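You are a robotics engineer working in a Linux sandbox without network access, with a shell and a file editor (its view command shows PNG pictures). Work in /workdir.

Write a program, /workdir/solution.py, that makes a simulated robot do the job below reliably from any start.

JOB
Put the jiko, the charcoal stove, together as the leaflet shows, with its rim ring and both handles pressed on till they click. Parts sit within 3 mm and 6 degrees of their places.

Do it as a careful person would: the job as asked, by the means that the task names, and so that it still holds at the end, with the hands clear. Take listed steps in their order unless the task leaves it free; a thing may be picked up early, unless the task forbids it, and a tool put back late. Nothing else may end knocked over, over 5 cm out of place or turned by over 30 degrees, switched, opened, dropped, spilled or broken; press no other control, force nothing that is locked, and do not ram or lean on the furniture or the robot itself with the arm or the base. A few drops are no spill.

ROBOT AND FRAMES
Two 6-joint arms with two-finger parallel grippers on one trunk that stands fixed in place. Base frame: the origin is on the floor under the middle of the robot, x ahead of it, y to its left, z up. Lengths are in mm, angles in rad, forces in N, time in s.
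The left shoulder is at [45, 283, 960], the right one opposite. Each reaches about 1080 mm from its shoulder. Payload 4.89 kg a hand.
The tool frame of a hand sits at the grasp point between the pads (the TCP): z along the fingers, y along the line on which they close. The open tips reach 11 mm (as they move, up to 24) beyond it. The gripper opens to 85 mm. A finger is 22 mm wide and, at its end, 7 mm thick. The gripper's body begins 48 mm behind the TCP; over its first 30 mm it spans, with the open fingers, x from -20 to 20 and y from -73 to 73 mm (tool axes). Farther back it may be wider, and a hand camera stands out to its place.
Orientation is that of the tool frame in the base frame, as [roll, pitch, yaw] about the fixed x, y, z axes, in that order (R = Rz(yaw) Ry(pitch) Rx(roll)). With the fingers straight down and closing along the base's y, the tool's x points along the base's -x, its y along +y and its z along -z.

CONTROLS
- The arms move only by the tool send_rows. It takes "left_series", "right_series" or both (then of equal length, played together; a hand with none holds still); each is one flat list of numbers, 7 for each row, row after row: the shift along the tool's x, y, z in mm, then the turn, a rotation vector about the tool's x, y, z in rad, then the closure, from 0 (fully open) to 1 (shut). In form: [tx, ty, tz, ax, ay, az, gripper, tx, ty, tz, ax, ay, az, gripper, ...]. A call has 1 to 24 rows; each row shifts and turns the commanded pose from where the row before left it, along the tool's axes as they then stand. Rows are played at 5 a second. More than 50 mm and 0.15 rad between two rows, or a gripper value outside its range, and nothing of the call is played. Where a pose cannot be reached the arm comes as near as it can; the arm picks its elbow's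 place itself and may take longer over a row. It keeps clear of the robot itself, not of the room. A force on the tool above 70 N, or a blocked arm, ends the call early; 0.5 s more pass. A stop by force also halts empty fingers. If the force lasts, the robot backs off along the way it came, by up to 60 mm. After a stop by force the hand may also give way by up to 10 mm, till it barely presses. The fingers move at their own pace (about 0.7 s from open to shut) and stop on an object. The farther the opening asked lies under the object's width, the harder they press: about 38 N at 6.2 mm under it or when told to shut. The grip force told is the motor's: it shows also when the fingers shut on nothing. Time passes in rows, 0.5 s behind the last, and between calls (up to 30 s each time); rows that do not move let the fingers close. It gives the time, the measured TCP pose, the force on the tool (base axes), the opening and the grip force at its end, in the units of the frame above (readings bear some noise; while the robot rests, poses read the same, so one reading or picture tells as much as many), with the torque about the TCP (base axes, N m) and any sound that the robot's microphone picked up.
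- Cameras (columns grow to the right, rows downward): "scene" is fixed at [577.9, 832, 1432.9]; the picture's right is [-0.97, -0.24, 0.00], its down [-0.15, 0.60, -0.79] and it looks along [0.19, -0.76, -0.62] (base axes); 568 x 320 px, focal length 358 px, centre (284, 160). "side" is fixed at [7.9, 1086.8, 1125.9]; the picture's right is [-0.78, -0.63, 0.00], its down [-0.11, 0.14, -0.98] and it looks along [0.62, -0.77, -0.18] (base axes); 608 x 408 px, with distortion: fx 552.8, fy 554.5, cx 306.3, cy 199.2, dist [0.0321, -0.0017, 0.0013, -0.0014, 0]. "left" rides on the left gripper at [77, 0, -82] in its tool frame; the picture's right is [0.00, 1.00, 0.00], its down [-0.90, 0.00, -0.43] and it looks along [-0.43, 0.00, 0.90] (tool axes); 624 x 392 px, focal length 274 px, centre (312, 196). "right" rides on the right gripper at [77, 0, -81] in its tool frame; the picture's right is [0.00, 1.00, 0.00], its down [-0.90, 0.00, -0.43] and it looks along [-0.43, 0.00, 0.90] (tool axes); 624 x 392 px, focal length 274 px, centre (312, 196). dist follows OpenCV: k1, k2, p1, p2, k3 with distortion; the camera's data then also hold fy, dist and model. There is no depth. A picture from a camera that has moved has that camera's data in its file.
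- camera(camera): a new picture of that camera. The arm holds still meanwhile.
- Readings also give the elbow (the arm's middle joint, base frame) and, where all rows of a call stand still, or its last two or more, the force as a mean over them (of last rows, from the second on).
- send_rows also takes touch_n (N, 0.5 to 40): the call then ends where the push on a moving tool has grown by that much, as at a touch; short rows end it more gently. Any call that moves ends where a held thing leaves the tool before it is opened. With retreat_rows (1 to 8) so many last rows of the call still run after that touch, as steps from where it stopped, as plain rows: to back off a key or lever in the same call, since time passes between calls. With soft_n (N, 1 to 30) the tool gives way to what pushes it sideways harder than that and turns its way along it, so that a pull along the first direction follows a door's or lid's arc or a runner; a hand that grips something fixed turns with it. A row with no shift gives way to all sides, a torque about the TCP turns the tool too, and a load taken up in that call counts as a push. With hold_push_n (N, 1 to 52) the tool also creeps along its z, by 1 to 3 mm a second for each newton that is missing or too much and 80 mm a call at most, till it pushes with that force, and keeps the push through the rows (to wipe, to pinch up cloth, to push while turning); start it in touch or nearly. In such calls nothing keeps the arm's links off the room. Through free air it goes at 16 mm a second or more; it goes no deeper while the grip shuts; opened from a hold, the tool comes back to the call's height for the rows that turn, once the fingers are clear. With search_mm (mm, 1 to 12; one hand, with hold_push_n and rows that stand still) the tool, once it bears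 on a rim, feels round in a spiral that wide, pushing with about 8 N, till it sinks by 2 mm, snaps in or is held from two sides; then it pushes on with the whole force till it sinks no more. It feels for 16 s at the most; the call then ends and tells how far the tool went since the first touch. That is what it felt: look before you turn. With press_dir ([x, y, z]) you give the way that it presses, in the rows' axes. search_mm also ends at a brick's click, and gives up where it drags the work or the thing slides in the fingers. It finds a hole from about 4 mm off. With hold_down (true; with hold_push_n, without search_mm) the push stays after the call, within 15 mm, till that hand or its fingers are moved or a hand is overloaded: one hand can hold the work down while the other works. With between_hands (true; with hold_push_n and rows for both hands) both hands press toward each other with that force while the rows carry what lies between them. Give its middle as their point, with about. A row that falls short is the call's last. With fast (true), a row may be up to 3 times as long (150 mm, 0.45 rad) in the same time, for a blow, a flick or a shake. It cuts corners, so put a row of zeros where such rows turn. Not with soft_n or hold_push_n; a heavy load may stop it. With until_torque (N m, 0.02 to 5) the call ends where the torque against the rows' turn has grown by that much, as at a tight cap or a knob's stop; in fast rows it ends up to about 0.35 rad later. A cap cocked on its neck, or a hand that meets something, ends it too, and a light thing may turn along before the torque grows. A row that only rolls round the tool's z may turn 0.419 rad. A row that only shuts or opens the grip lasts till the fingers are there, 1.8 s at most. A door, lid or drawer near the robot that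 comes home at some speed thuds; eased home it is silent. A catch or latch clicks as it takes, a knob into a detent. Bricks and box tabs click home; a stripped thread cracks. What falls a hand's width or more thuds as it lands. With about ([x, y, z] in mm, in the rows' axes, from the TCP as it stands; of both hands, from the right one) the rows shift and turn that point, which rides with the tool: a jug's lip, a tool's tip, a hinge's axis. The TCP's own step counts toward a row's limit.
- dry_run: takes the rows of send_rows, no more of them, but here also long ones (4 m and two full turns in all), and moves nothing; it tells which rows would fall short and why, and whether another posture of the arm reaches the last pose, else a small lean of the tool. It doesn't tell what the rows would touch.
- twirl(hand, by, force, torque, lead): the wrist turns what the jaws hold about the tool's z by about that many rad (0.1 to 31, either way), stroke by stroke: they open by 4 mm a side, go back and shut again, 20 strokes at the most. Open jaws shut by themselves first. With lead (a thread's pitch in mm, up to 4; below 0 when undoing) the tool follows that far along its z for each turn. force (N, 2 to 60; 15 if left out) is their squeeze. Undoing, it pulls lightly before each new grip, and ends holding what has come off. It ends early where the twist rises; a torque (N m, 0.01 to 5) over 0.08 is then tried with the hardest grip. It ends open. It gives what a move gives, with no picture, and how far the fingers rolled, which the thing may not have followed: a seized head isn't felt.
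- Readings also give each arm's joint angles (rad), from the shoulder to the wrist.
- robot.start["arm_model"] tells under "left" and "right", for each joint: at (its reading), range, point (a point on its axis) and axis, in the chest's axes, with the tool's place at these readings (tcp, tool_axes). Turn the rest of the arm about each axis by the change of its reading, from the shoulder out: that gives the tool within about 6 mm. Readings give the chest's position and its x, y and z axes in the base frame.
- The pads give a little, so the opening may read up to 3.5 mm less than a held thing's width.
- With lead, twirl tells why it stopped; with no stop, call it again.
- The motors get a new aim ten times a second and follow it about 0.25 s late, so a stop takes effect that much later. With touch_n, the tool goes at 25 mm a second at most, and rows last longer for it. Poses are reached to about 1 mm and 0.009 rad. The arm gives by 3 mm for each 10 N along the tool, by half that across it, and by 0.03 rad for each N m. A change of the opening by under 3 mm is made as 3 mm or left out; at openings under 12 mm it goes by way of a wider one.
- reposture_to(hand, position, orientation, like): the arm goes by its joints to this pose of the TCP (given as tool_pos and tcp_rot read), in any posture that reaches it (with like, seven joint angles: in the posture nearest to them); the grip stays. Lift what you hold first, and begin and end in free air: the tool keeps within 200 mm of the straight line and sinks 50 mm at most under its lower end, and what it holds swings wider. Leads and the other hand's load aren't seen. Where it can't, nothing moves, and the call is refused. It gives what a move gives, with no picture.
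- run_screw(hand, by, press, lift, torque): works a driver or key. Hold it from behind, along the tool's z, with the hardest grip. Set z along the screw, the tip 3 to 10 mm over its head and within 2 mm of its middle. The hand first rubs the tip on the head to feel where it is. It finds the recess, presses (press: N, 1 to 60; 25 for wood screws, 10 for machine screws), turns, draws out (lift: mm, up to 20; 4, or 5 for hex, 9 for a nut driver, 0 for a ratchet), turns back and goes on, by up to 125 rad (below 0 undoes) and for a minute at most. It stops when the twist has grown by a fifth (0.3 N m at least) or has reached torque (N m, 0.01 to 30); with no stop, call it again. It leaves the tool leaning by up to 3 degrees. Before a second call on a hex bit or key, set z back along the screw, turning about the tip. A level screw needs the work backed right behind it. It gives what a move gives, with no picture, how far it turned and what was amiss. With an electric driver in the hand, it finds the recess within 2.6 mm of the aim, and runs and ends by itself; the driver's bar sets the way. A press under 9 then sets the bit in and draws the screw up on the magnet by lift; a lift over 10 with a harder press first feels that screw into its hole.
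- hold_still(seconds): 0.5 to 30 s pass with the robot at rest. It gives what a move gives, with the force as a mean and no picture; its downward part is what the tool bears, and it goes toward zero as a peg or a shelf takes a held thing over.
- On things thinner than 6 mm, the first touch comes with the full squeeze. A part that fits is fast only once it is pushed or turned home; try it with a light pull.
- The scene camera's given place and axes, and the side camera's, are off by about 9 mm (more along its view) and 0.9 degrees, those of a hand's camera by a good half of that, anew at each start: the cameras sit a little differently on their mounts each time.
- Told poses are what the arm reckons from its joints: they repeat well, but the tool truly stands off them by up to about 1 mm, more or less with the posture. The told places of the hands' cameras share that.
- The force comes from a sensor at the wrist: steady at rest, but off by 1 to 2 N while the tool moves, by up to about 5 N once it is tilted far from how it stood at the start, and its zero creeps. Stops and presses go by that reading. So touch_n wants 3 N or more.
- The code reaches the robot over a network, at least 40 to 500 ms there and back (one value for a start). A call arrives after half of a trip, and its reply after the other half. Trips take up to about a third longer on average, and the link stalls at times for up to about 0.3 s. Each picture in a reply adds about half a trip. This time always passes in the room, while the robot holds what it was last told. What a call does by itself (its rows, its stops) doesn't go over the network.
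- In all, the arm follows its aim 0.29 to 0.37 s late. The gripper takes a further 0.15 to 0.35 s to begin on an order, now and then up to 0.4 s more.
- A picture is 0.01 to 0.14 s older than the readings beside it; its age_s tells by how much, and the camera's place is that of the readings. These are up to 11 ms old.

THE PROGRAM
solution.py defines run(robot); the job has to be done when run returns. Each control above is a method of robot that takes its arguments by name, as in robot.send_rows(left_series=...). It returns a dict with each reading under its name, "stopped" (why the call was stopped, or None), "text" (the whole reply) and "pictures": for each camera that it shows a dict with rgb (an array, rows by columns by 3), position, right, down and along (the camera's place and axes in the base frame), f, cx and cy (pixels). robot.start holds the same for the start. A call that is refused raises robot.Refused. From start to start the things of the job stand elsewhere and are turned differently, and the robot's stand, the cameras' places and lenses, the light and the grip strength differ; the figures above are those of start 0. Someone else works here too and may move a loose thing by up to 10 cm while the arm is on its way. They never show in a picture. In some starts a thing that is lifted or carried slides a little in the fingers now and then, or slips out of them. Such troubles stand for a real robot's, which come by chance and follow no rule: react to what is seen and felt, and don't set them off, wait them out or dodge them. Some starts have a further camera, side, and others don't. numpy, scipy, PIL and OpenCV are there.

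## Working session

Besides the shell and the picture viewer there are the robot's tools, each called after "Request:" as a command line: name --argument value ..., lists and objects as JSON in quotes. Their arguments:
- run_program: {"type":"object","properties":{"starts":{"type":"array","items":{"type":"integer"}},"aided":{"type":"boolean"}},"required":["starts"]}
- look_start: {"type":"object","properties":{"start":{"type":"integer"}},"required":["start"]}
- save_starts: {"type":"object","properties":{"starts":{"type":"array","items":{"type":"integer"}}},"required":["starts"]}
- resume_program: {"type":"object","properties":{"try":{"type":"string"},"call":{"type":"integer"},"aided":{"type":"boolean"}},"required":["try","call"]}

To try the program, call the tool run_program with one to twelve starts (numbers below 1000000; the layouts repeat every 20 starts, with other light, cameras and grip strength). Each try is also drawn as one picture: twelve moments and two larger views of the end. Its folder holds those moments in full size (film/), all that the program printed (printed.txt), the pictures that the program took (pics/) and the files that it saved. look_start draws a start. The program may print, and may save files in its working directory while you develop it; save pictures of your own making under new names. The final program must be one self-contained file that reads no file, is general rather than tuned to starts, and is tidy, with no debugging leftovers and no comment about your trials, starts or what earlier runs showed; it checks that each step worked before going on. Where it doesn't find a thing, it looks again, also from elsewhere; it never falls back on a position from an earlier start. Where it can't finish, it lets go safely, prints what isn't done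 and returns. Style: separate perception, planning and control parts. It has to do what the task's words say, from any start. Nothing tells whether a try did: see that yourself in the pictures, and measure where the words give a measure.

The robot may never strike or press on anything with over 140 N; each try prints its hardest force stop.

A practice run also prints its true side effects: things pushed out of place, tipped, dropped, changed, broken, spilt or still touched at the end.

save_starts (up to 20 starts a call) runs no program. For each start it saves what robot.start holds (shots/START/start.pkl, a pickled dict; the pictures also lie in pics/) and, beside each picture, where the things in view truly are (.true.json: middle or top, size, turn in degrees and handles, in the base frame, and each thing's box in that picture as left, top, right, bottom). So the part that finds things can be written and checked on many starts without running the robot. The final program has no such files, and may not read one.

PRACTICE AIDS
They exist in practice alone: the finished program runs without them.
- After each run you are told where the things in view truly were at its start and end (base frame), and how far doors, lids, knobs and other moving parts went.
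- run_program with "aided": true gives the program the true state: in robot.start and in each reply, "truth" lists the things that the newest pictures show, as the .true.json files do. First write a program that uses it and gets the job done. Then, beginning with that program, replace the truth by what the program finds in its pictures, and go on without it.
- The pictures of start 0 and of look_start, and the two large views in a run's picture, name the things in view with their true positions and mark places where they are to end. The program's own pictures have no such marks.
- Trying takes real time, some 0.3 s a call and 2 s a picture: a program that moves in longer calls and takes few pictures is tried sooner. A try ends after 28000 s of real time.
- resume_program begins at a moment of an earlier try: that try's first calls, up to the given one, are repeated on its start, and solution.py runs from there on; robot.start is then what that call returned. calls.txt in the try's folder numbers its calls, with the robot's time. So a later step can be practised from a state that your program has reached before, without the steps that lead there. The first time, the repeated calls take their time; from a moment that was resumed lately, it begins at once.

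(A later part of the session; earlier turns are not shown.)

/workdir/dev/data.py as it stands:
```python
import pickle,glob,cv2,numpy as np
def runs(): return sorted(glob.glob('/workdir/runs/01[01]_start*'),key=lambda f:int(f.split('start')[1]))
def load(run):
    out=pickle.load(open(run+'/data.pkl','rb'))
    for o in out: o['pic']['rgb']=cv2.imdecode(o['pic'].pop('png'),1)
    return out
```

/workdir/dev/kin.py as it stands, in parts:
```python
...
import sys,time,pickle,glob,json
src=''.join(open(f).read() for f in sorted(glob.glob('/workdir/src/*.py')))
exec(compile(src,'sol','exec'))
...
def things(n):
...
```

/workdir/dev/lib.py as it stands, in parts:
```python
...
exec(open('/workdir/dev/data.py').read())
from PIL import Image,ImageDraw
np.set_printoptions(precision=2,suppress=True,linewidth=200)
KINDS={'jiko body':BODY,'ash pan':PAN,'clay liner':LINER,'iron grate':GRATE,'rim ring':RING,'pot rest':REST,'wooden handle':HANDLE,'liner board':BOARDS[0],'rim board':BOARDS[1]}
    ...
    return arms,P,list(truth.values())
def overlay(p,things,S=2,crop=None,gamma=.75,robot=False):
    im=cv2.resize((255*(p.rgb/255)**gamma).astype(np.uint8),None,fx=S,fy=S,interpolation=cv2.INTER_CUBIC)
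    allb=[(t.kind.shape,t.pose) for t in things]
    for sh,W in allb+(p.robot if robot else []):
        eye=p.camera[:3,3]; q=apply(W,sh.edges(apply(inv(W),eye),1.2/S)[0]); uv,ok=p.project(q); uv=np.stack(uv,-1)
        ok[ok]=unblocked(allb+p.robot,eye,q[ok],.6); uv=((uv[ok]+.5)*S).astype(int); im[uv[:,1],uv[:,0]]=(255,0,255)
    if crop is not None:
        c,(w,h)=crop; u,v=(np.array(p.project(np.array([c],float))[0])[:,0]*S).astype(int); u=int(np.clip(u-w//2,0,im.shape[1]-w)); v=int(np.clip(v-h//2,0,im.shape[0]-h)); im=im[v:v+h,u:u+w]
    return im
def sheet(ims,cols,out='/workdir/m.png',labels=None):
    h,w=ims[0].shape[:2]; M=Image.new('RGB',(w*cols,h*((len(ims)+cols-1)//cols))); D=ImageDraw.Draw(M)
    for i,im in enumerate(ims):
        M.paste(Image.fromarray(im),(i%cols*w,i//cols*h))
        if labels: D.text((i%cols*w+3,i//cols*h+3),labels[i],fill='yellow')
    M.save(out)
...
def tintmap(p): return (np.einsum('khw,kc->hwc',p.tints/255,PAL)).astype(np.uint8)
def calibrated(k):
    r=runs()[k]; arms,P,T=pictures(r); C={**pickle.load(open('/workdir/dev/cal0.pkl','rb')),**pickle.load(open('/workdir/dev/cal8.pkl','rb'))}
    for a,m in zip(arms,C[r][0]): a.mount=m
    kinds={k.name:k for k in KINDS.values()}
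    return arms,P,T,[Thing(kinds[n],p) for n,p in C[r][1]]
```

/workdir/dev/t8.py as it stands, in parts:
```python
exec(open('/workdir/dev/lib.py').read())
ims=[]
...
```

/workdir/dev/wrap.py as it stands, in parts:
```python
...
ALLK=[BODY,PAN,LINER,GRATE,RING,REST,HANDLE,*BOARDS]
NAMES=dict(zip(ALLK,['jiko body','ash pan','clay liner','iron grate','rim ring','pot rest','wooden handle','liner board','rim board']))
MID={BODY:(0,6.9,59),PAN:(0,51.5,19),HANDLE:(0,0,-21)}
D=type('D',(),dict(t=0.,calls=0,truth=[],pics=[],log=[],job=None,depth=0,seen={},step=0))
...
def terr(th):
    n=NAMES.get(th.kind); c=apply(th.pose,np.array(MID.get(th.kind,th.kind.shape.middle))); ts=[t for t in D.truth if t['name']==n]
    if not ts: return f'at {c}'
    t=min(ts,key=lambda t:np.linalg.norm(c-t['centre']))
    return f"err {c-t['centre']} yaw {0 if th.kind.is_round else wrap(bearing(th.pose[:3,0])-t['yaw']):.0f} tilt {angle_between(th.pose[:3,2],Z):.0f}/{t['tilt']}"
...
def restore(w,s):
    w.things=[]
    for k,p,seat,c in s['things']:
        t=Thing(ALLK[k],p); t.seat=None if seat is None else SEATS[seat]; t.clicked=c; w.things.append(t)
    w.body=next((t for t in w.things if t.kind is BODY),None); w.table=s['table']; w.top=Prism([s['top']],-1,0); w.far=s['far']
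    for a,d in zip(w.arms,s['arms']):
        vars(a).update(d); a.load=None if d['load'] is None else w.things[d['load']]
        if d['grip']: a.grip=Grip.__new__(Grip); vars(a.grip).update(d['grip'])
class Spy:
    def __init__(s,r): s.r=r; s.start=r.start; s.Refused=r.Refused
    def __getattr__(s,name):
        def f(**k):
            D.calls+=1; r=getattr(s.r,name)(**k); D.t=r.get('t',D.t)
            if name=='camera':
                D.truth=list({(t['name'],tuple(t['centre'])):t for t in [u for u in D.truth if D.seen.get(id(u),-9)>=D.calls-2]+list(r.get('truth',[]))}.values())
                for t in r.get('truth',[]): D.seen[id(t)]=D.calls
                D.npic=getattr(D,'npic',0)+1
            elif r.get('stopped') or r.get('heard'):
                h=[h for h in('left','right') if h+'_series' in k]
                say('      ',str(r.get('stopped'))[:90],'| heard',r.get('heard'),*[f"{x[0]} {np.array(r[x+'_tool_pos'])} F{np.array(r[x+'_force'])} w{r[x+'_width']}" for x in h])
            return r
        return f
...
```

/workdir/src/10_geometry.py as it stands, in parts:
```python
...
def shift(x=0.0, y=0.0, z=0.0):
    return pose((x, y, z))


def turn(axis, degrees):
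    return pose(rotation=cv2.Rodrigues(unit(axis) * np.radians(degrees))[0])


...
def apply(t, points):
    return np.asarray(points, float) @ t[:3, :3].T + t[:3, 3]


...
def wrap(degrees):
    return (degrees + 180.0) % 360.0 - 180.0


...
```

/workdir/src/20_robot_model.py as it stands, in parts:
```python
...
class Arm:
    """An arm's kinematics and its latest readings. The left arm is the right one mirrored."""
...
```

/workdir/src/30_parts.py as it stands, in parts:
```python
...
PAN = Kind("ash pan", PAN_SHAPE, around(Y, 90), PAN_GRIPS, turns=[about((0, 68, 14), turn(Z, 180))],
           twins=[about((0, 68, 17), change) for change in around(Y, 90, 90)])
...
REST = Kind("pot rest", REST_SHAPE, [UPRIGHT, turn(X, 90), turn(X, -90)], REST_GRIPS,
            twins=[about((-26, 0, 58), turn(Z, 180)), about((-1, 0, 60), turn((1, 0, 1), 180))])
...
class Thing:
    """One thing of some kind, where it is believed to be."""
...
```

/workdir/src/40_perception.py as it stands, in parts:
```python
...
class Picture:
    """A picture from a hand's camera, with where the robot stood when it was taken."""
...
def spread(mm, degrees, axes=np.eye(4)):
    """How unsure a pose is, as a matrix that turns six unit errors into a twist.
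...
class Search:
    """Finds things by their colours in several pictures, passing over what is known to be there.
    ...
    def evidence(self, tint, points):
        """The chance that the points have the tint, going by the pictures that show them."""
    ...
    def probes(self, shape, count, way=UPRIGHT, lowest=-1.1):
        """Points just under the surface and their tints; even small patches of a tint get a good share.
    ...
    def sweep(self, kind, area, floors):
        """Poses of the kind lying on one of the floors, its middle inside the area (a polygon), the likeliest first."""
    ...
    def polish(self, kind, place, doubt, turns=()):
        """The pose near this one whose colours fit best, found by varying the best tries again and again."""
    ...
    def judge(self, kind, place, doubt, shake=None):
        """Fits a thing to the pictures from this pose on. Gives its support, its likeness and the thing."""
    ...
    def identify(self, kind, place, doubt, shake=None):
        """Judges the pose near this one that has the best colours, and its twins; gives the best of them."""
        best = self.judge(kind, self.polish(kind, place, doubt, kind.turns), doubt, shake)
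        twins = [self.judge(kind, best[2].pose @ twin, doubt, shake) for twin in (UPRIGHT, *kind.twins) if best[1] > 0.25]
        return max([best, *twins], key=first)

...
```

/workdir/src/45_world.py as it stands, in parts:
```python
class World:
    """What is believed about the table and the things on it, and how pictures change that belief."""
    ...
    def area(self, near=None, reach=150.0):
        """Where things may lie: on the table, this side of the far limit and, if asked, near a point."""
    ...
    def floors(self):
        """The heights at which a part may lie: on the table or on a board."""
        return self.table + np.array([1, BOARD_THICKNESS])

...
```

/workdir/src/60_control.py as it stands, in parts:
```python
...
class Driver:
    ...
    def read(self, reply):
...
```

```bash
cd /workdir; head -100 runs/012_start1/printed.txt | cut -c1-220
```

```text
[  2     0s cpu   1]   read_scene 
[  2     0s cpu   1]   survey 
[ 26    43s cpu   4]     found body       1875/0.85 err [-0.4  1.4  1. ] yaw 0 tilt 0/0
[ 26    43s cpu   5]     found clay liner 1017/0.89 err [ 0.2 -1.5  0.3] yaw 0 tilt 0/0
[ 26    43s cpu   5]     found grate      279/0.92 err [-0.4 -0.5 -6.4] yaw 0 tilt 1/0
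[ 26    43s cpu   6]     found rim ring   683/0.92 err [0.2 0.5 1.2] yaw 0 tilt 0/0
[ 26    43s cpu   8]     found liner board 776/0.84 err [-0.  -0.4  1.6] yaw -0 tilt 0/0
[ 26    43s cpu   8]     found rim board  812/0.93 err [-0.1  0.6  1.1] yaw -0 tilt 0/0
[ 26    43s cpu  13]     found pot rest   118/0.74 err [ 0.4 -0.2 -1.4] yaw -0 tilt 2/1
[ 26    43s cpu  13]     found pot rest   101/0.78 err [ 0.1 -0.  -1.5] yaw -1 tilt 1/1
[ 26    43s cpu  13]     found pot rest   92/0.67 err [ 0.2  0.3 -1.5] yaw -1 tilt 1/1
[ 26    43s cpu  14]     found handle     147/0.89 err [ 0.3  0.2 -0.6] yaw 0 tilt 82/81
[ 26    43s cpu  14]     found handle     137/0.89 err [-0.6  0.3 -0.3] yaw -6 tilt 80/81
[ 26    43s cpu  14]   stand_body ========
[ 26    43s cpu  14]   fill ======== ash pan 0
[ 26    43s cpu  14]   survey 
[ 53   115s cpu  15]   SETBACK no ash pan is to be seen
[ 53   115s cpu  15]   fill ======== ash pan 0
[ 53   115s cpu  15]   survey 
[ 79   170s cpu  17]   SETBACK no ash pan is to be seen
[ 79   170s cpu  17]   fill ======== ash pan 0
[ 79   170s cpu  17]   survey 
[102   212s cpu  19]   SETBACK no ash pan is to be seen
[102   212s cpu  19]   fill ======== ash pan 0
[102   212s cpu  19]   survey 
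[128   269s cpu  21]     found ash pan    217/0.76 err [-0.1  1.1 -0. ] yaw 0 tilt 4/5
[132   278s cpu  22]     see ash pan    153/0.70 155/0.72 moved 1.0mm 1.5d err [-1.   1.2  0.2] yaw 0 tilt 5/5
[132   278s cpu  22]   close_in ash pan w13 pt[  0. -18.  19.] r [ 824.2 -372.9  788.1] lean 10 slack 0.95
[135   284s cpu  22]     see ash pan    44/0.73 moved 3.7mm 2.1d err [-0.1 -1.1 -2.5] yaw -0 tilt 4/5
[135   284s cpu  22]     fine ash pan   moved 1.1mm 0.4d err [-0.1  1.8  0. ] yaw -0 tilt 4/5 
[140   294s cpu  23]     widths [14.1] [array([-0.1, -0.9, -0.8])]
[142   296s cpu  23]     see ash pan    20/0.71 -2/0.39 moved 2.8mm 1.3d err [ 0.9 -0.5 -0.2] yaw 0 tilt 4/5
[142   296s cpu  23]   insert r [640.8  60.3 781.1] lean 14 slack 0.63
[148   314s cpu  25]     see body       236/0.94 moved 0.3mm 0.1d err [-0.2  0.3  0.1] yaw 0 tilt 0/0
[148   314s cpu  25]     see ash pan    75/0.79 moved 1.9mm 1.3d err [-0.3 -1.1  0. ] yaw -1 tilt 0/1
[148   314s cpu  25]     fine ash pan   moved 0.6mm 0.2d err [-0.5 -0.5  0. ] yaw -1 tilt 0/1 
[148   314s cpu  25]     fine body      moved 1.0mm 0.0d err [0.5 1.  0.1] yaw 0 tilt 0/0 
[154   321s cpu  25]     see body       222/0.95 moved 0.6mm 0.0d err [-0.1  0.8  0.1] yaw 0 tilt 0/0
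[154   321s cpu  25]     see ash pan    98/0.67 99/0.69 moved 0.6mm 0.7d err [-0.7  0.   0.7] yaw -0 tilt 1/1
[154   321s cpu  25]     fine ash pan   moved 0.4mm 0.3d err [-0.5 -0.4  0.6] yaw 0 tilt 1/1 
[154   321s cpu  25]     fine body      moved 0.2mm 0.0d err [-0.1  0.7  0.1] yaw 0 tilt 0/0 
[159   328s cpu  25]        stopped in row 4 (right hand): the force on the tool changed by as much as was asked; the  | heard None r [511.1  77.7 783.2] F[ 0.1 -0.2 -0.2] w14.1
[165   333s cpu  25]     see body       219/0.94 moved 0.2mm 0.0d err [-0.3  0.8  0.1] yaw 0 tilt 0/0
[165   333s cpu  26]     see ash pan    58/0.56 -39/0.23 moved 1.9mm 1.1d err [-2.9 -1.   0.3] yaw -0 tilt 1/1
[165   333s cpu  26]     fine ash pan   moved 1.9mm 1.2d err [-1.7  0.4 -0.1] yaw 0 tilt 1/1 
[165   333s cpu  26]     fine body      moved 0.6mm 0.1d err [-0.8  0.9  0.1] yaw 0 tilt 0/0 
[169   338s cpu  26]        stopped in row 4 (right hand): the force on the tool changed by as much as was asked; the  | heard None r [510.2  76.5 782.6] F[-0.5  0.7 -0.8] w14.1
[175   344s cpu  26]     see body       223/0.95 moved 0.4mm 0.0d err [-0.4  0.8  0.1] yaw 0 tilt 0/0
[175   344s cpu  26]     see ash pan    78/0.63 -30/0.29 moved 0.6mm 0.2d err [-1.  -0.2  0.1] yaw 0 tilt 1/1
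[175   344s cpu  26]     fine ash pan   moved 0.7mm 0.5d err [-0.7 -0.6  0.4] yaw -0 tilt 0/1 
[175   344s cpu  26]     fine body      moved 0.4mm 0.0d err [-0.1  0.8  0.1] yaw 0 tilt 0/0 
[179   349s cpu  26]        stopped in row 4 (right hand): the force on the tool changed by as much as was asked; the  | heard None r [510.3  77.7 782.4] F[-0.3  0.5 -1.5] w14.1
[180   351s cpu  26]   SETBACK the ash pan did not find its opening
[180   351s cpu  26]   fill ======== ash pan 0
[180   351s cpu  26]   insert r [642.   61.3 780.1] lean 14 slack 0.63
[184   355s cpu  28]     see body       222/0.96 moved 0.2mm 0.0d err [-0.2  0.7  0.1] yaw 0 tilt 0/0
[184   355s cpu  28]     see ash pan    75/0.77 moved 0.6mm 0.9d err [-0.2 -1.3  0.2] yaw -0 tilt 1/0
[184   355s cpu  28]     fine ash pan   moved 0.6mm 0.1d err [-0.1 -0.8 -0.2] yaw -0 tilt 1/0 
[184   355s cpu  28]     fine body      moved 0.7mm 0.1d err [0.5 0.7 0.1] yaw 0 tilt 0/0 
[190   362s cpu  28]     see body       218/0.94 moved 0.6mm 0.1d err [-0.1  0.8  0.1] yaw 0 tilt 0/0
[190   362s cpu  28]     see ash pan    87/0.60 -49/0.30 moved 0.7mm 0.9d err [-1.1  0.3 -0.1] yaw 0 tilt 0/1
[190   362s cpu  28]     fine ash pan   moved 0.6mm 0.1d err [-0.9 -0.2 -0.2] yaw 0 tilt 0/1 
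[190   362s cpu  28]     fine body      moved 0.3mm 0.0d err [0.2 0.9 0.1] yaw 0 tilt 0/0 
[196   376s cpu  28]        stopped in row 13 (right hand): the force on the tool changed by as much as was asked; the | heard None r [642.   60.1 783.5] F[-1.5  0.7 -0.7] w14.1
[196   376s cpu  28]   let_go r [642.   60.1 783.5] F[-1.5  0.7 -0.7] w14.1
[199   383s cpu  28]   check 
[201   383s cpu  28]     see body       256/0.91 moved 0.7mm 0.0d err [0.2 0.2 0.1] yaw 0 tilt 0/0
[201   383s cpu  28]     see ash pan    34/0.77 moved 1.9mm 1.9d err [ 0.3  0.8 -0.4] yaw 1 tilt 1/0
[201   383s cpu  28]     fine ash pan   moved 1.6mm 1.0d err [-0.5  1.2  0.9] yaw 2 tilt 2/0 SEAT 3.4mm 2.7d
[201   383s cpu  28]     fine body      moved 0.2mm 0.0d err [0.1 0.1 0.1] yaw 0 tilt 0/0 
[201   383s cpu  28]   find_body 
[208   401s cpu  34]     see body       1169/0.89 moved 0.1mm 0.1d err [0.1 0.2 0.1] yaw 0 tilt 0/0
[214   422s cpu  40]     see body       1058/0.91 moved 0.3mm 0.1d err [-0.1  0.3  0.1] yaw 0 tilt 0/0
[214   422s cpu  40]     see ash pan    61/0.68 29/0.60 moved 1.6mm 2.5d err [-0.3  2.8  0.3] yaw 1 tilt 3/0
[214   422s cpu  40]     fine ash pan   moved 1.2mm 0.4d err [-1.3  3.4  0.6] yaw 1 tilt 3/0 SEAT 4.1mm 2.9d
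[214   422s cpu  40]     fine body      moved 0.2mm 0.0d err [-0.3  0.4  0.1] yaw 0 tilt 0/0 
[214   422s cpu  40]   SETBACK the ash pan is not in its place
[214   422s cpu  40]   fill ======== ash pan 0
[218   437s cpu  45]     see ash pan    42/0.73 38/0.65 moved 1.2mm 0.7d err [-0.8  2.6 -0.1] yaw 1 tilt 2/0
[218   437s cpu  45]   close_in ash pan w13 pt[  0. -18.  19.] l [641.8  60.  781.3] lean 15 slack 0.75
[222   448s cpu  46]     see ash pan    24/0.72 -9/0.50 moved 1.6mm 2.2d err [0.4 1.4 0.1] yaw 1 tilt 2/0
[222   448s cpu  46]     fine ash pan   moved 1.7mm 1.8d err [0.  1.3 0.6] yaw 1 tilt 2/0 
[225   455s cpu  46]     widths [14.1] [array([-0.5, -0. , -0.3])]
[227   458s cpu  46]     see ash pan    9/0.62 9/0.62 moved 2.7mm 1.9d err [-0.2 -0.6 11.6] yaw -1 tilt 1/11
[227   458s cpu  46]   insert l [642.3  60.1 779. ] lean 17 slack 0.71
[231   466s cpu  48]     see body       -99/0.11 -99/0.11 moved 0.0mm 0.0d err [46.7 -5.6 -6.9] yaw 2 tilt 0/5
[231   466s cpu  48]   SETBACK the body has been moved
[231   466s cpu  48]   fill ======== ash pan 0
[231   466s cpu  48]   insert l [642.3  60.1 779. ] lean 17 slack 0.71
[235   470s cpu  49]     see body       -104/0.09 -88/0.11 moved 0.0mm 0.0d err [47.7 -5.6 -6.9] yaw 2 tilt 0/5
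[235   470s cpu  49]   SETBACK the body has been moved
[235   470s cpu  49]   fill ======== ash pan 0
[235   470s cpu  49]   insert l [642.3  60.1 779. ] lean 17 slack 0.71
[239   475s cpu  51]     see body       -103/0.11 -94/0.12 moved 0.0mm 0.0d err [47.7 -5.6 -6.9] yaw 1 tilt 0/5
[239   475s cpu  51]   SETBACK the body has been moved
[239   475s cpu  51]   fill ======== ash pan 0
[239   475s cpu  51]   insert l [642.3  60.1 779. ] lean 17 slack 0.71
[243   479s cpu  52]     see body       -95/0.14 -68/0.32 moved 0.0mm 0.0d err [47.7 -5.6 -6.9] yaw 1 tilt 0/5
[243   479s cpu  52]   SETBACK the body has been moved
[243   479s cpu  52]   fill ======== ash pan 0
```

```bash
cd /workdir; cat > dev/rp.py <<'E'
# offline replay of logged perception calls
import sys,time,pickle,glob,json,os
exec(compile(''.join(open(f).read() for f in sorted(glob.glob('/workdir/src/*.py'))),'sol','exec'))
_w=open('/workdir/dev/wrap.py').read(); exec(_w[:_w.index('class Spy')])
_l=open('/workdir/dev/lib.py').read(); exec('from PIL import Image,ImageDraw\n'+_l[_l.index('def overlay'):_l.index('def calibrated')])
class Run:
    def __init__(s,name):
        s.dir=f'/workdir/runs/{name}'; d=pickle.load(open(s.dir+'/log.pkl','rb')); s.pics,s.log=d['pics'],d['log']
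        fs=[f for f in sorted(glob.glob(s.dir+'/pics/*.png'),key=lambda f:int(os.path.basename(f).split('_')[0])) if not os.path.basename(f).startswith('000') and ('left' in f or 'right' in f)]
        s.files=fs[len(fs)-s.pics[-1]['n']:] if len(fs)>=s.pics[-1]['n'] else fs
    def picture(s,i,w):
        d=s.pics[i]; keep=[(a.pose,a.width) for a in w.arms]
        for a,(p,wd) in zip(w.arms,d['arms']): a.pose,a.width=p,wd
        p=Picture(dict(d['cam'],rgb=np.array(Image.open(s.files[d['n']-1]).convert('RGB'))),w.arms[d['side']=='right'],w.arms); p.id=i; p.truth=d['truth']
        for a,(q,wd) in zip(w.arms,keep): a.pose,a.width=q,wd
        return p
    def load(s,e):
        w=World([Arm('left'),Arm('right')]); restore(w,copy.deepcopy(e['state'])); ps=[]
        def dec(x):
            if isinstance(x,tuple): 
                if x[0]=='pic': ps.append(s.picture(x[1],w)); return ps[-1]
                return w.things[x[1]] if x[0]=='thing' else ALLK[x[1]]
            return [dec(y) for y in x] if isinstance(x,list) else x
        a=dec(e['args']); D.truth=list({(t['name'],tuple(t['centre'])):t for p in ps for t in p.truth}.values())
        return w,a,ps
    def at(s,call,name=None,k=0): return [e for e in s.log if e['call']==call and name in(None,e['name'])][k]
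    def after(s,e): return s.log[min([i for i,x in enumerate(s.log) if x is e][0]+1,len(s.log)-1)]
def truth_thing(kind,i=0):
    t=[t for t in D.truth if t['name']==NAMES[kind]][i]
    return Thing(kind,shift(*t['centre'])@turn(Z,t['yaw'])@shift(*-np.array(MID.get(kind,kind.shape.middle))))
def raw(p,c,size,S=2,gamma=.75): return overlay(p,[],S,(c,size),gamma)
E
cat > dev/a1.py <<'E'
exec(open('/workdir/dev/rp.py').read())
r=Run('012_start0'); print(len(r.files),r.pics[-1]['n'])
w,a,ps=r.load(r.at(26,'look_for'))
sheet([overlay(p,w.things,1) for p in ps],3)
print([(t.kind.name,terr(t)) for t in w.things]); print(w.top.a)
E
python dev/a1.py
```

```text
42 42
[('body', 'err [ 0.4 -0.1 -0.2] yaw -0 tilt 0/0'), ('clay liner', 'err [-0.6 -0.5  0.2] yaw 0 tilt 0/0'), ('grate', 'err [-0.7 -1.1 -1.4] yaw 0 tilt 1/0'), ('rim ring', 'err [0.  0.  0.4] yaw 0 tilt 0/0'), ('rim board', 'err [-0.8  0.5  0.4] yaw -0 tilt 0/0'), ('liner board', 'err [-0.8 -0.8  0.8] yaw 0 tilt 0/0')]
[[1052.  684.]
 [ 636.  680.]
 [ 632. -628.]
 [1004. -628.]
 [1040. -620.]
 [1148. -544.]
 [1148.  268.]
 [1084.  584.]]
```

View /workdir/m.png

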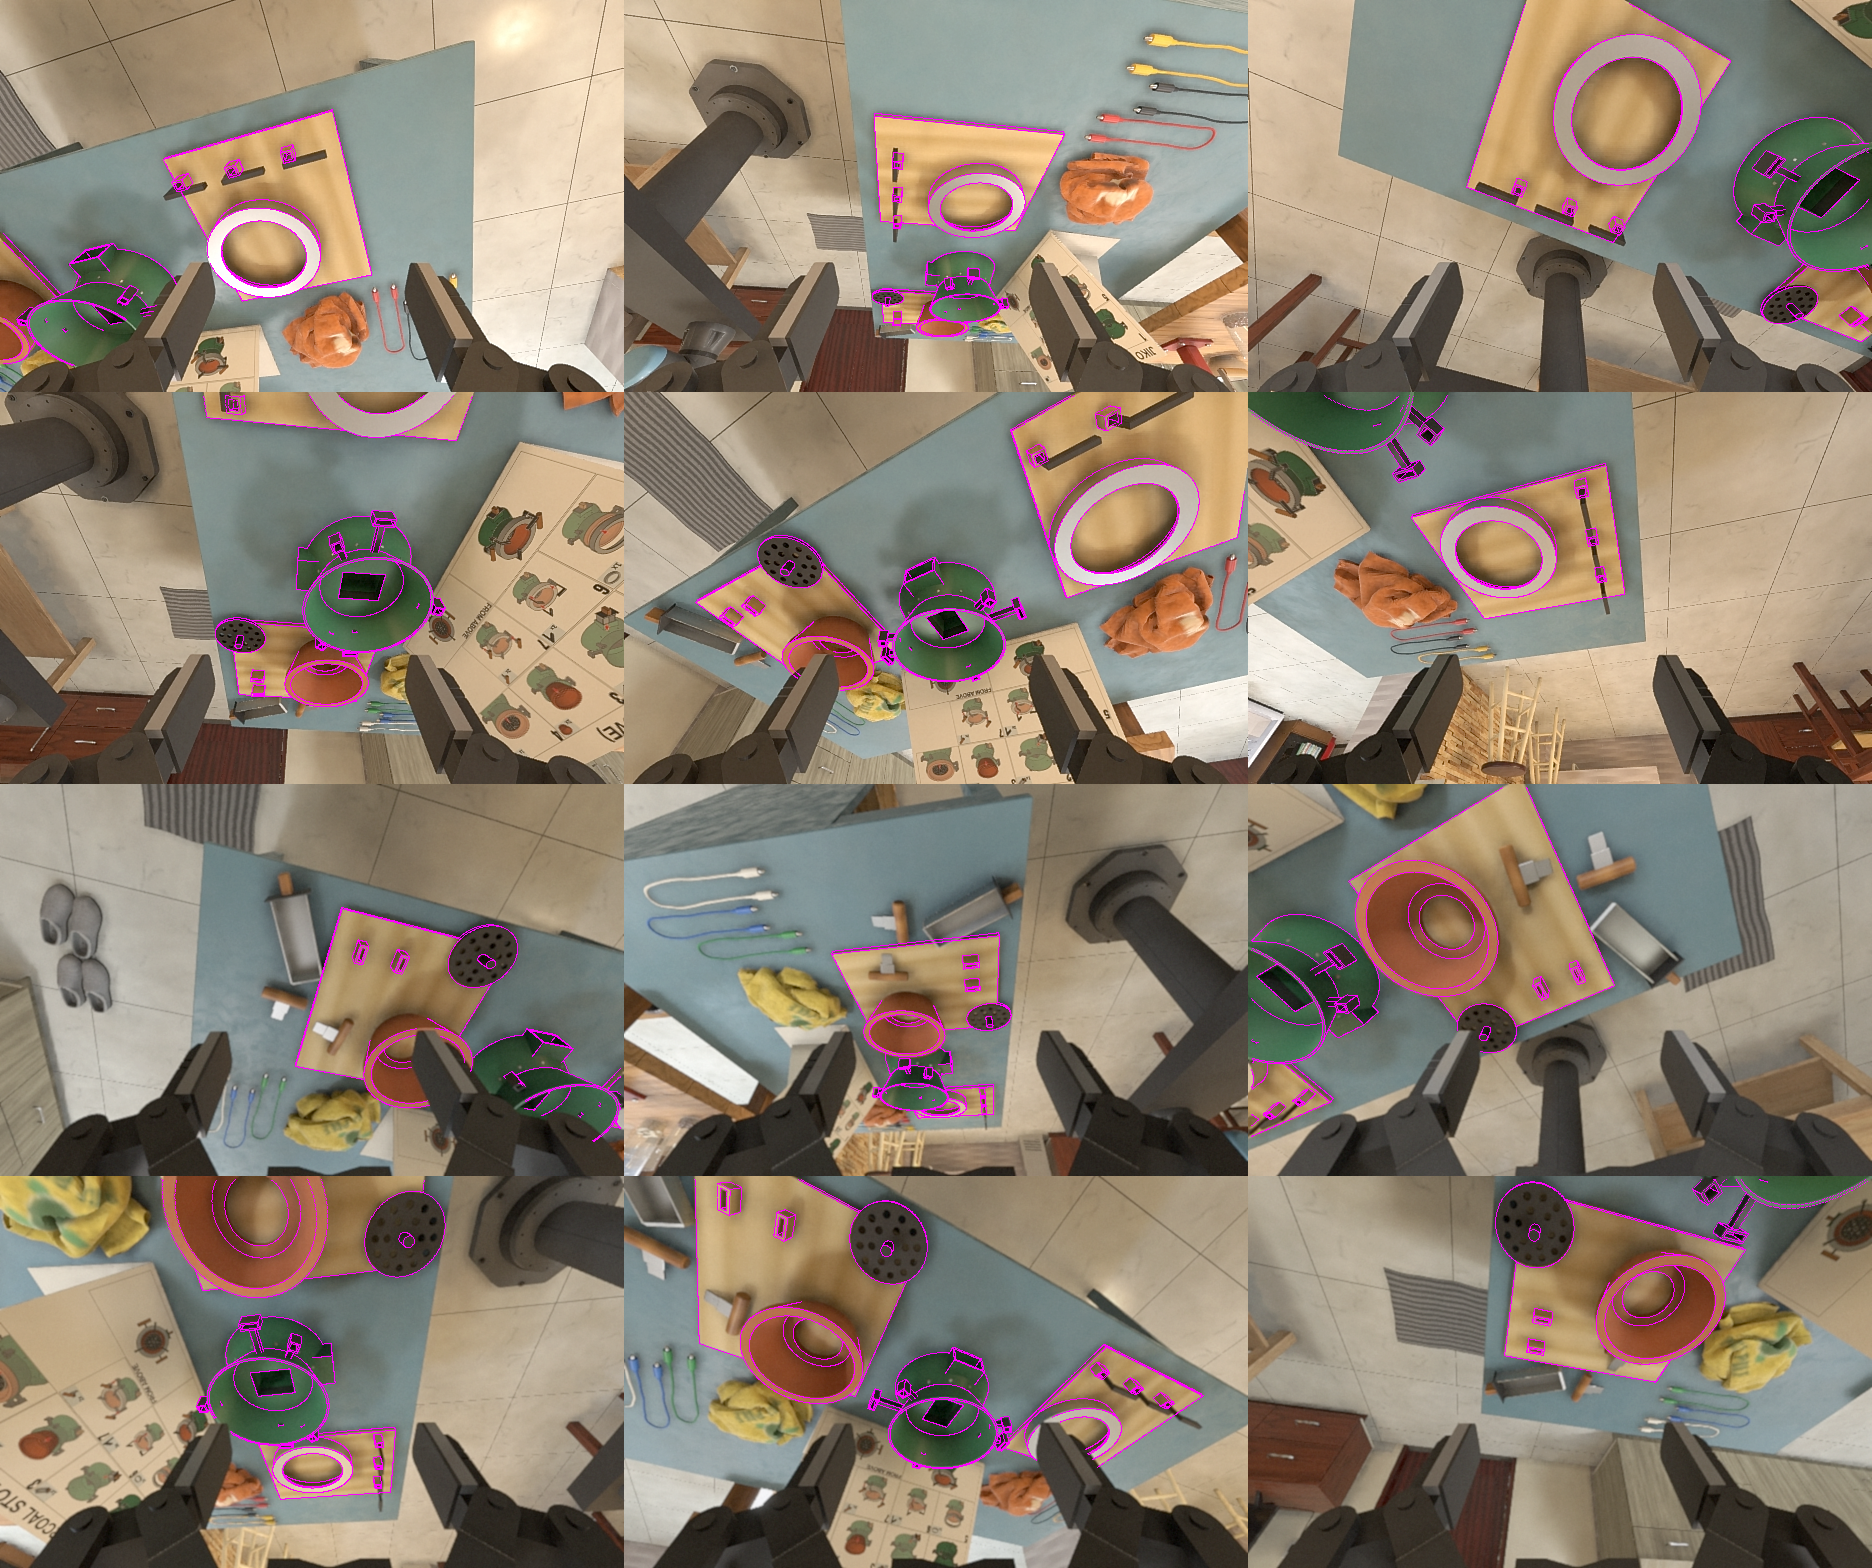

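```bash
cd /workdir; cat > dev/a2.py <<'E'
exec(open('/workdir/dev/rp.py').read())
def probe(run,call,kind,n=6):
    r=Run(run); w,a,ps=r.load(r.at(call,'look_for'))
    se=Search(ps,w.things,w.table,w.top); doubt=spread((6,6,6.7),(10,10,10))
    print(run,kind.name,[a.table_colour for a in w.arms])
    for place in itertools.islice(se.sweep(kind,w.area(),w.floors()),n):
        pts,tints=se.probes(kind.shape,150); t=Thing(kind,place); p2=se.polish(kind,place,doubt,kind.turns); b=se.identify(kind,place,doubt)
        print('  ',terr(t),f'{se.evidence(tints,apply(place,pts)).mean():.2f} |',terr(Thing(kind,p2)),f'{se.evidence(tints,apply(p2,pts)).mean():.2f} |',terr(b[2]),f'{b[0]:.0f} {b[1]:.2f}')
    t=truth_thing(kind); pts,tints=se.probes(kind.shape,150); print('   truth',f'{se.evidence(tints,apply(t.pose,pts)).mean():.2f}',se.judge(kind,t.pose,doubt)[:2])
    return ps,t
ps,t=probe('012_start0',26,REST); ims=[tintmap(p) for p in ps[:3]]
ps,t=probe('012_start1',26,PAN); ims+=[tintmap(p) for p in ps[6:9]]+[p.rgb for p in ps[6:9]]
sheet(ims,3)
E
python dev/a2.py
```

```text
012_start0 pot rest [array([102., 116., 111.]), array([ 87., 105., 104.])]
   err [ 343.5 -351.5   -7.7] yaw 101 tilt 0/1 0.43 | err [ 349.2 -343.7   -9.4] yaw 89 tilt 16/1 0.49 | err [ 350.8 -345.3   -5.1] yaw 91 tilt 12/1 -23 0.34
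   err [ 333.  -554.5  -36.2] yaw -7 tilt 90/1 0.37 | err [ 318.8 -560.1  -32.6] yaw -29 tilt 72/1 0.55 | err [ 321.9 -561.3  -39.5] yaw -27 tilt 62/1 -inf 0.00
   err [ 284.  -540.5  -36.2] yaw 89 tilt 90/1 0.39 | err [ 288.1 -539.9  -22.8] yaw 84 tilt 79/1 0.50 | err [ 294.5 -528.3  -17.6] yaw 77 tilt 83/1 -40 0.28
   err [ -27.5 -754.   -28.2] yaw 17 tilt 90/1 0.50 | err [ -27.  -757.3  -23.6] yaw 26 tilt 99/1 0.52 | err [ -24.1 -761.5  -19.6] yaw -157 tilt 98/1 -19 0.35
   err [ -59.  -785.5  -28.2] yaw 41 tilt 90/1 0.40 | err [ -55.3 -776.1  -24.9] yaw 69 tilt 62/1 0.51 | err [ -52.7 -772.2  -19.1] yaw 45 tilt 60/1 -67 0.20
   err [ 329.5 -516.   -36.2] yaw -163 tilt 90/1 0.32 | err [ 323.2 -531.7  -40.9] yaw -150 tilt 69/1 0.43 | err [ 333.2 -548.6  -36.3] yaw -179 tilt 78/1 -42 0.21
   truth 0.34 (np.float64(100.39903358142571), np.float64(0.6690418006336283))
012_start1 ash pan [array([ 99., 119., 117.]), array([113., 135., 130.])]
   err [177.5 465.5   8.1] yaw -20 tilt 90/5 0.42 | err [182.  467.9   5.4] yaw -152 tilt 83/5 0.43 | err [188.4 463.1   3.5] yaw -30 tilt 104/5 -224 0.12
   err [ 7.3 -1.2  8.1] yaw -176 tilt 90/5 0.56 | err [7.1 3.9 4.6] yaw 54 tilt 84/5 0.61 | err [-2.   0.7  0.6] yaw -177 tilt 151/5 8 0.52
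   err [184.1 380.7   8.1] yaw -20 tilt 90/5 0.35 | err [179.4 421.5  -0.5] yaw -155 tilt 112/5 0.39 | err [184.6 398.7  -6.6] yaw 173 tilt 100/5 -inf 0.00
   err [164.5 582.9   8.1] yaw -20 tilt 90/5 0.32 | err [167.  616.3  -5. ] yaw -175 tilt 116/5 0.38 | err [170.2 631.    0.1] yaw 169 tilt 122/5 -inf 0.00
   err [184.4 302.5   8.1] yaw -8 tilt 90/5 0.32 | err [190.8 340.    1.1] yaw -142 tilt 105/5 0.40 | err [190.9 339.8  -0.1] yaw -72 tilt 86/5 -inf 0.00
   err [164.5 661.2   8.1] yaw -20 tilt 90/5 0.31 | err [175.2 650.6  10.1] yaw 137 tilt 82/5 0.36 | err [179.7 648.7   1.7] yaw -37 tilt 100/5 -inf 0.00
   truth 0.60 (np.float64(299.13707066788254), np.float64(0.8099762470308789))
```

View /workdir/m.png

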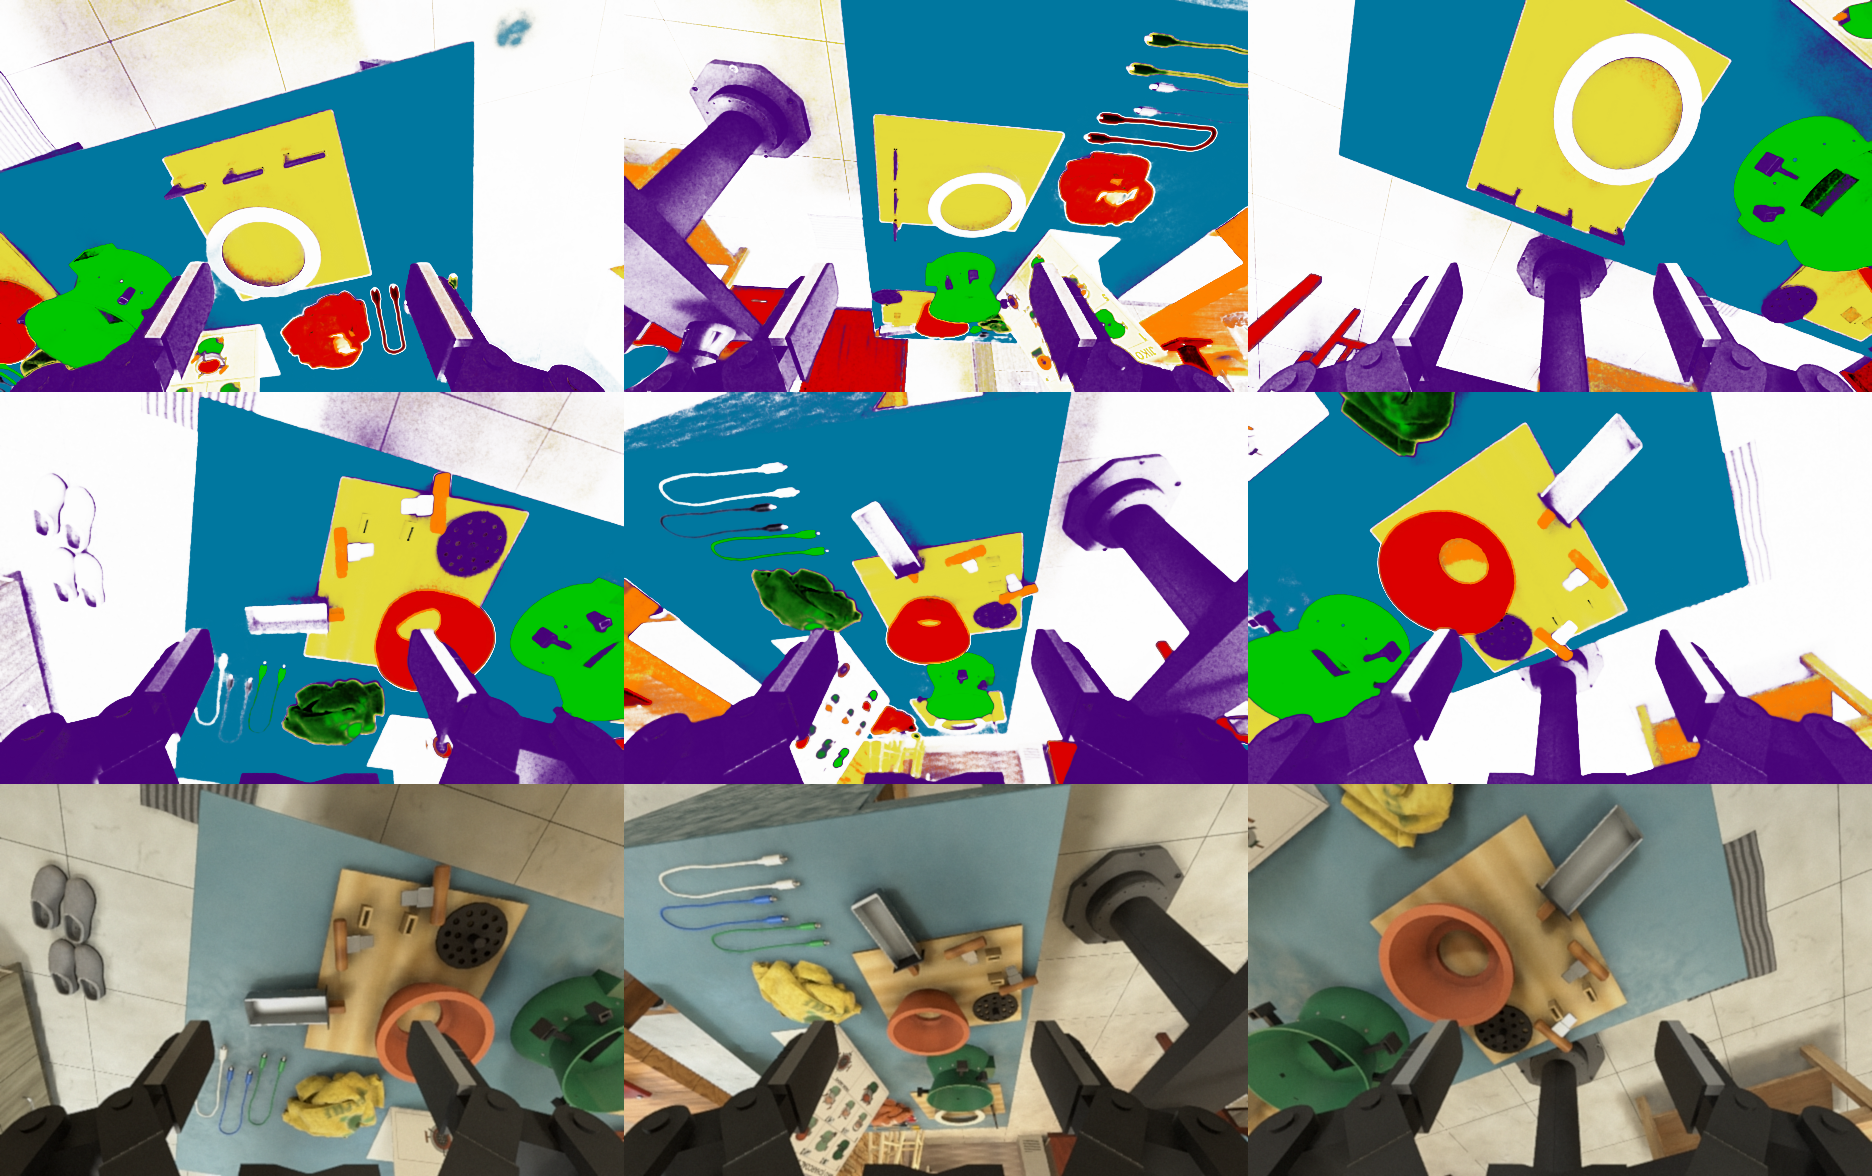

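```bash
cd /workdir; cat > dev/a3.py <<'E'
exec(open('/workdir/dev/rp.py').read())
r=Run('012_start1'); ims=[]
for call,name in((132,'locate'),(154,'refine'),(214,'refine')):
    e=r.at(call,name); w,a,ps=r.load(e); getattr(w,name)(*a); pan=[t for t in w.things if t.kind is PAN][0]; print(terr(pan))
    for p in ps[:2]:
        c=apply(pan.pose,(0,50 if call<200 else 0,15)); ims+=[raw(p,c,(930,500),4),overlay(p,w.things,4,(c,(930,500)))]
sheet(ims[:8],2); sheet(ims[8:],2,'/workdir/m1.png')
E
python dev/a3.py
```

```text
err [-1.   1.2  0.2] yaw 0 tilt 5/5
err [-0.5 -0.4  0.6] yaw 0 tilt 1/1
err [-1.3  3.4  0.6] yaw 1 tilt 3/0
```

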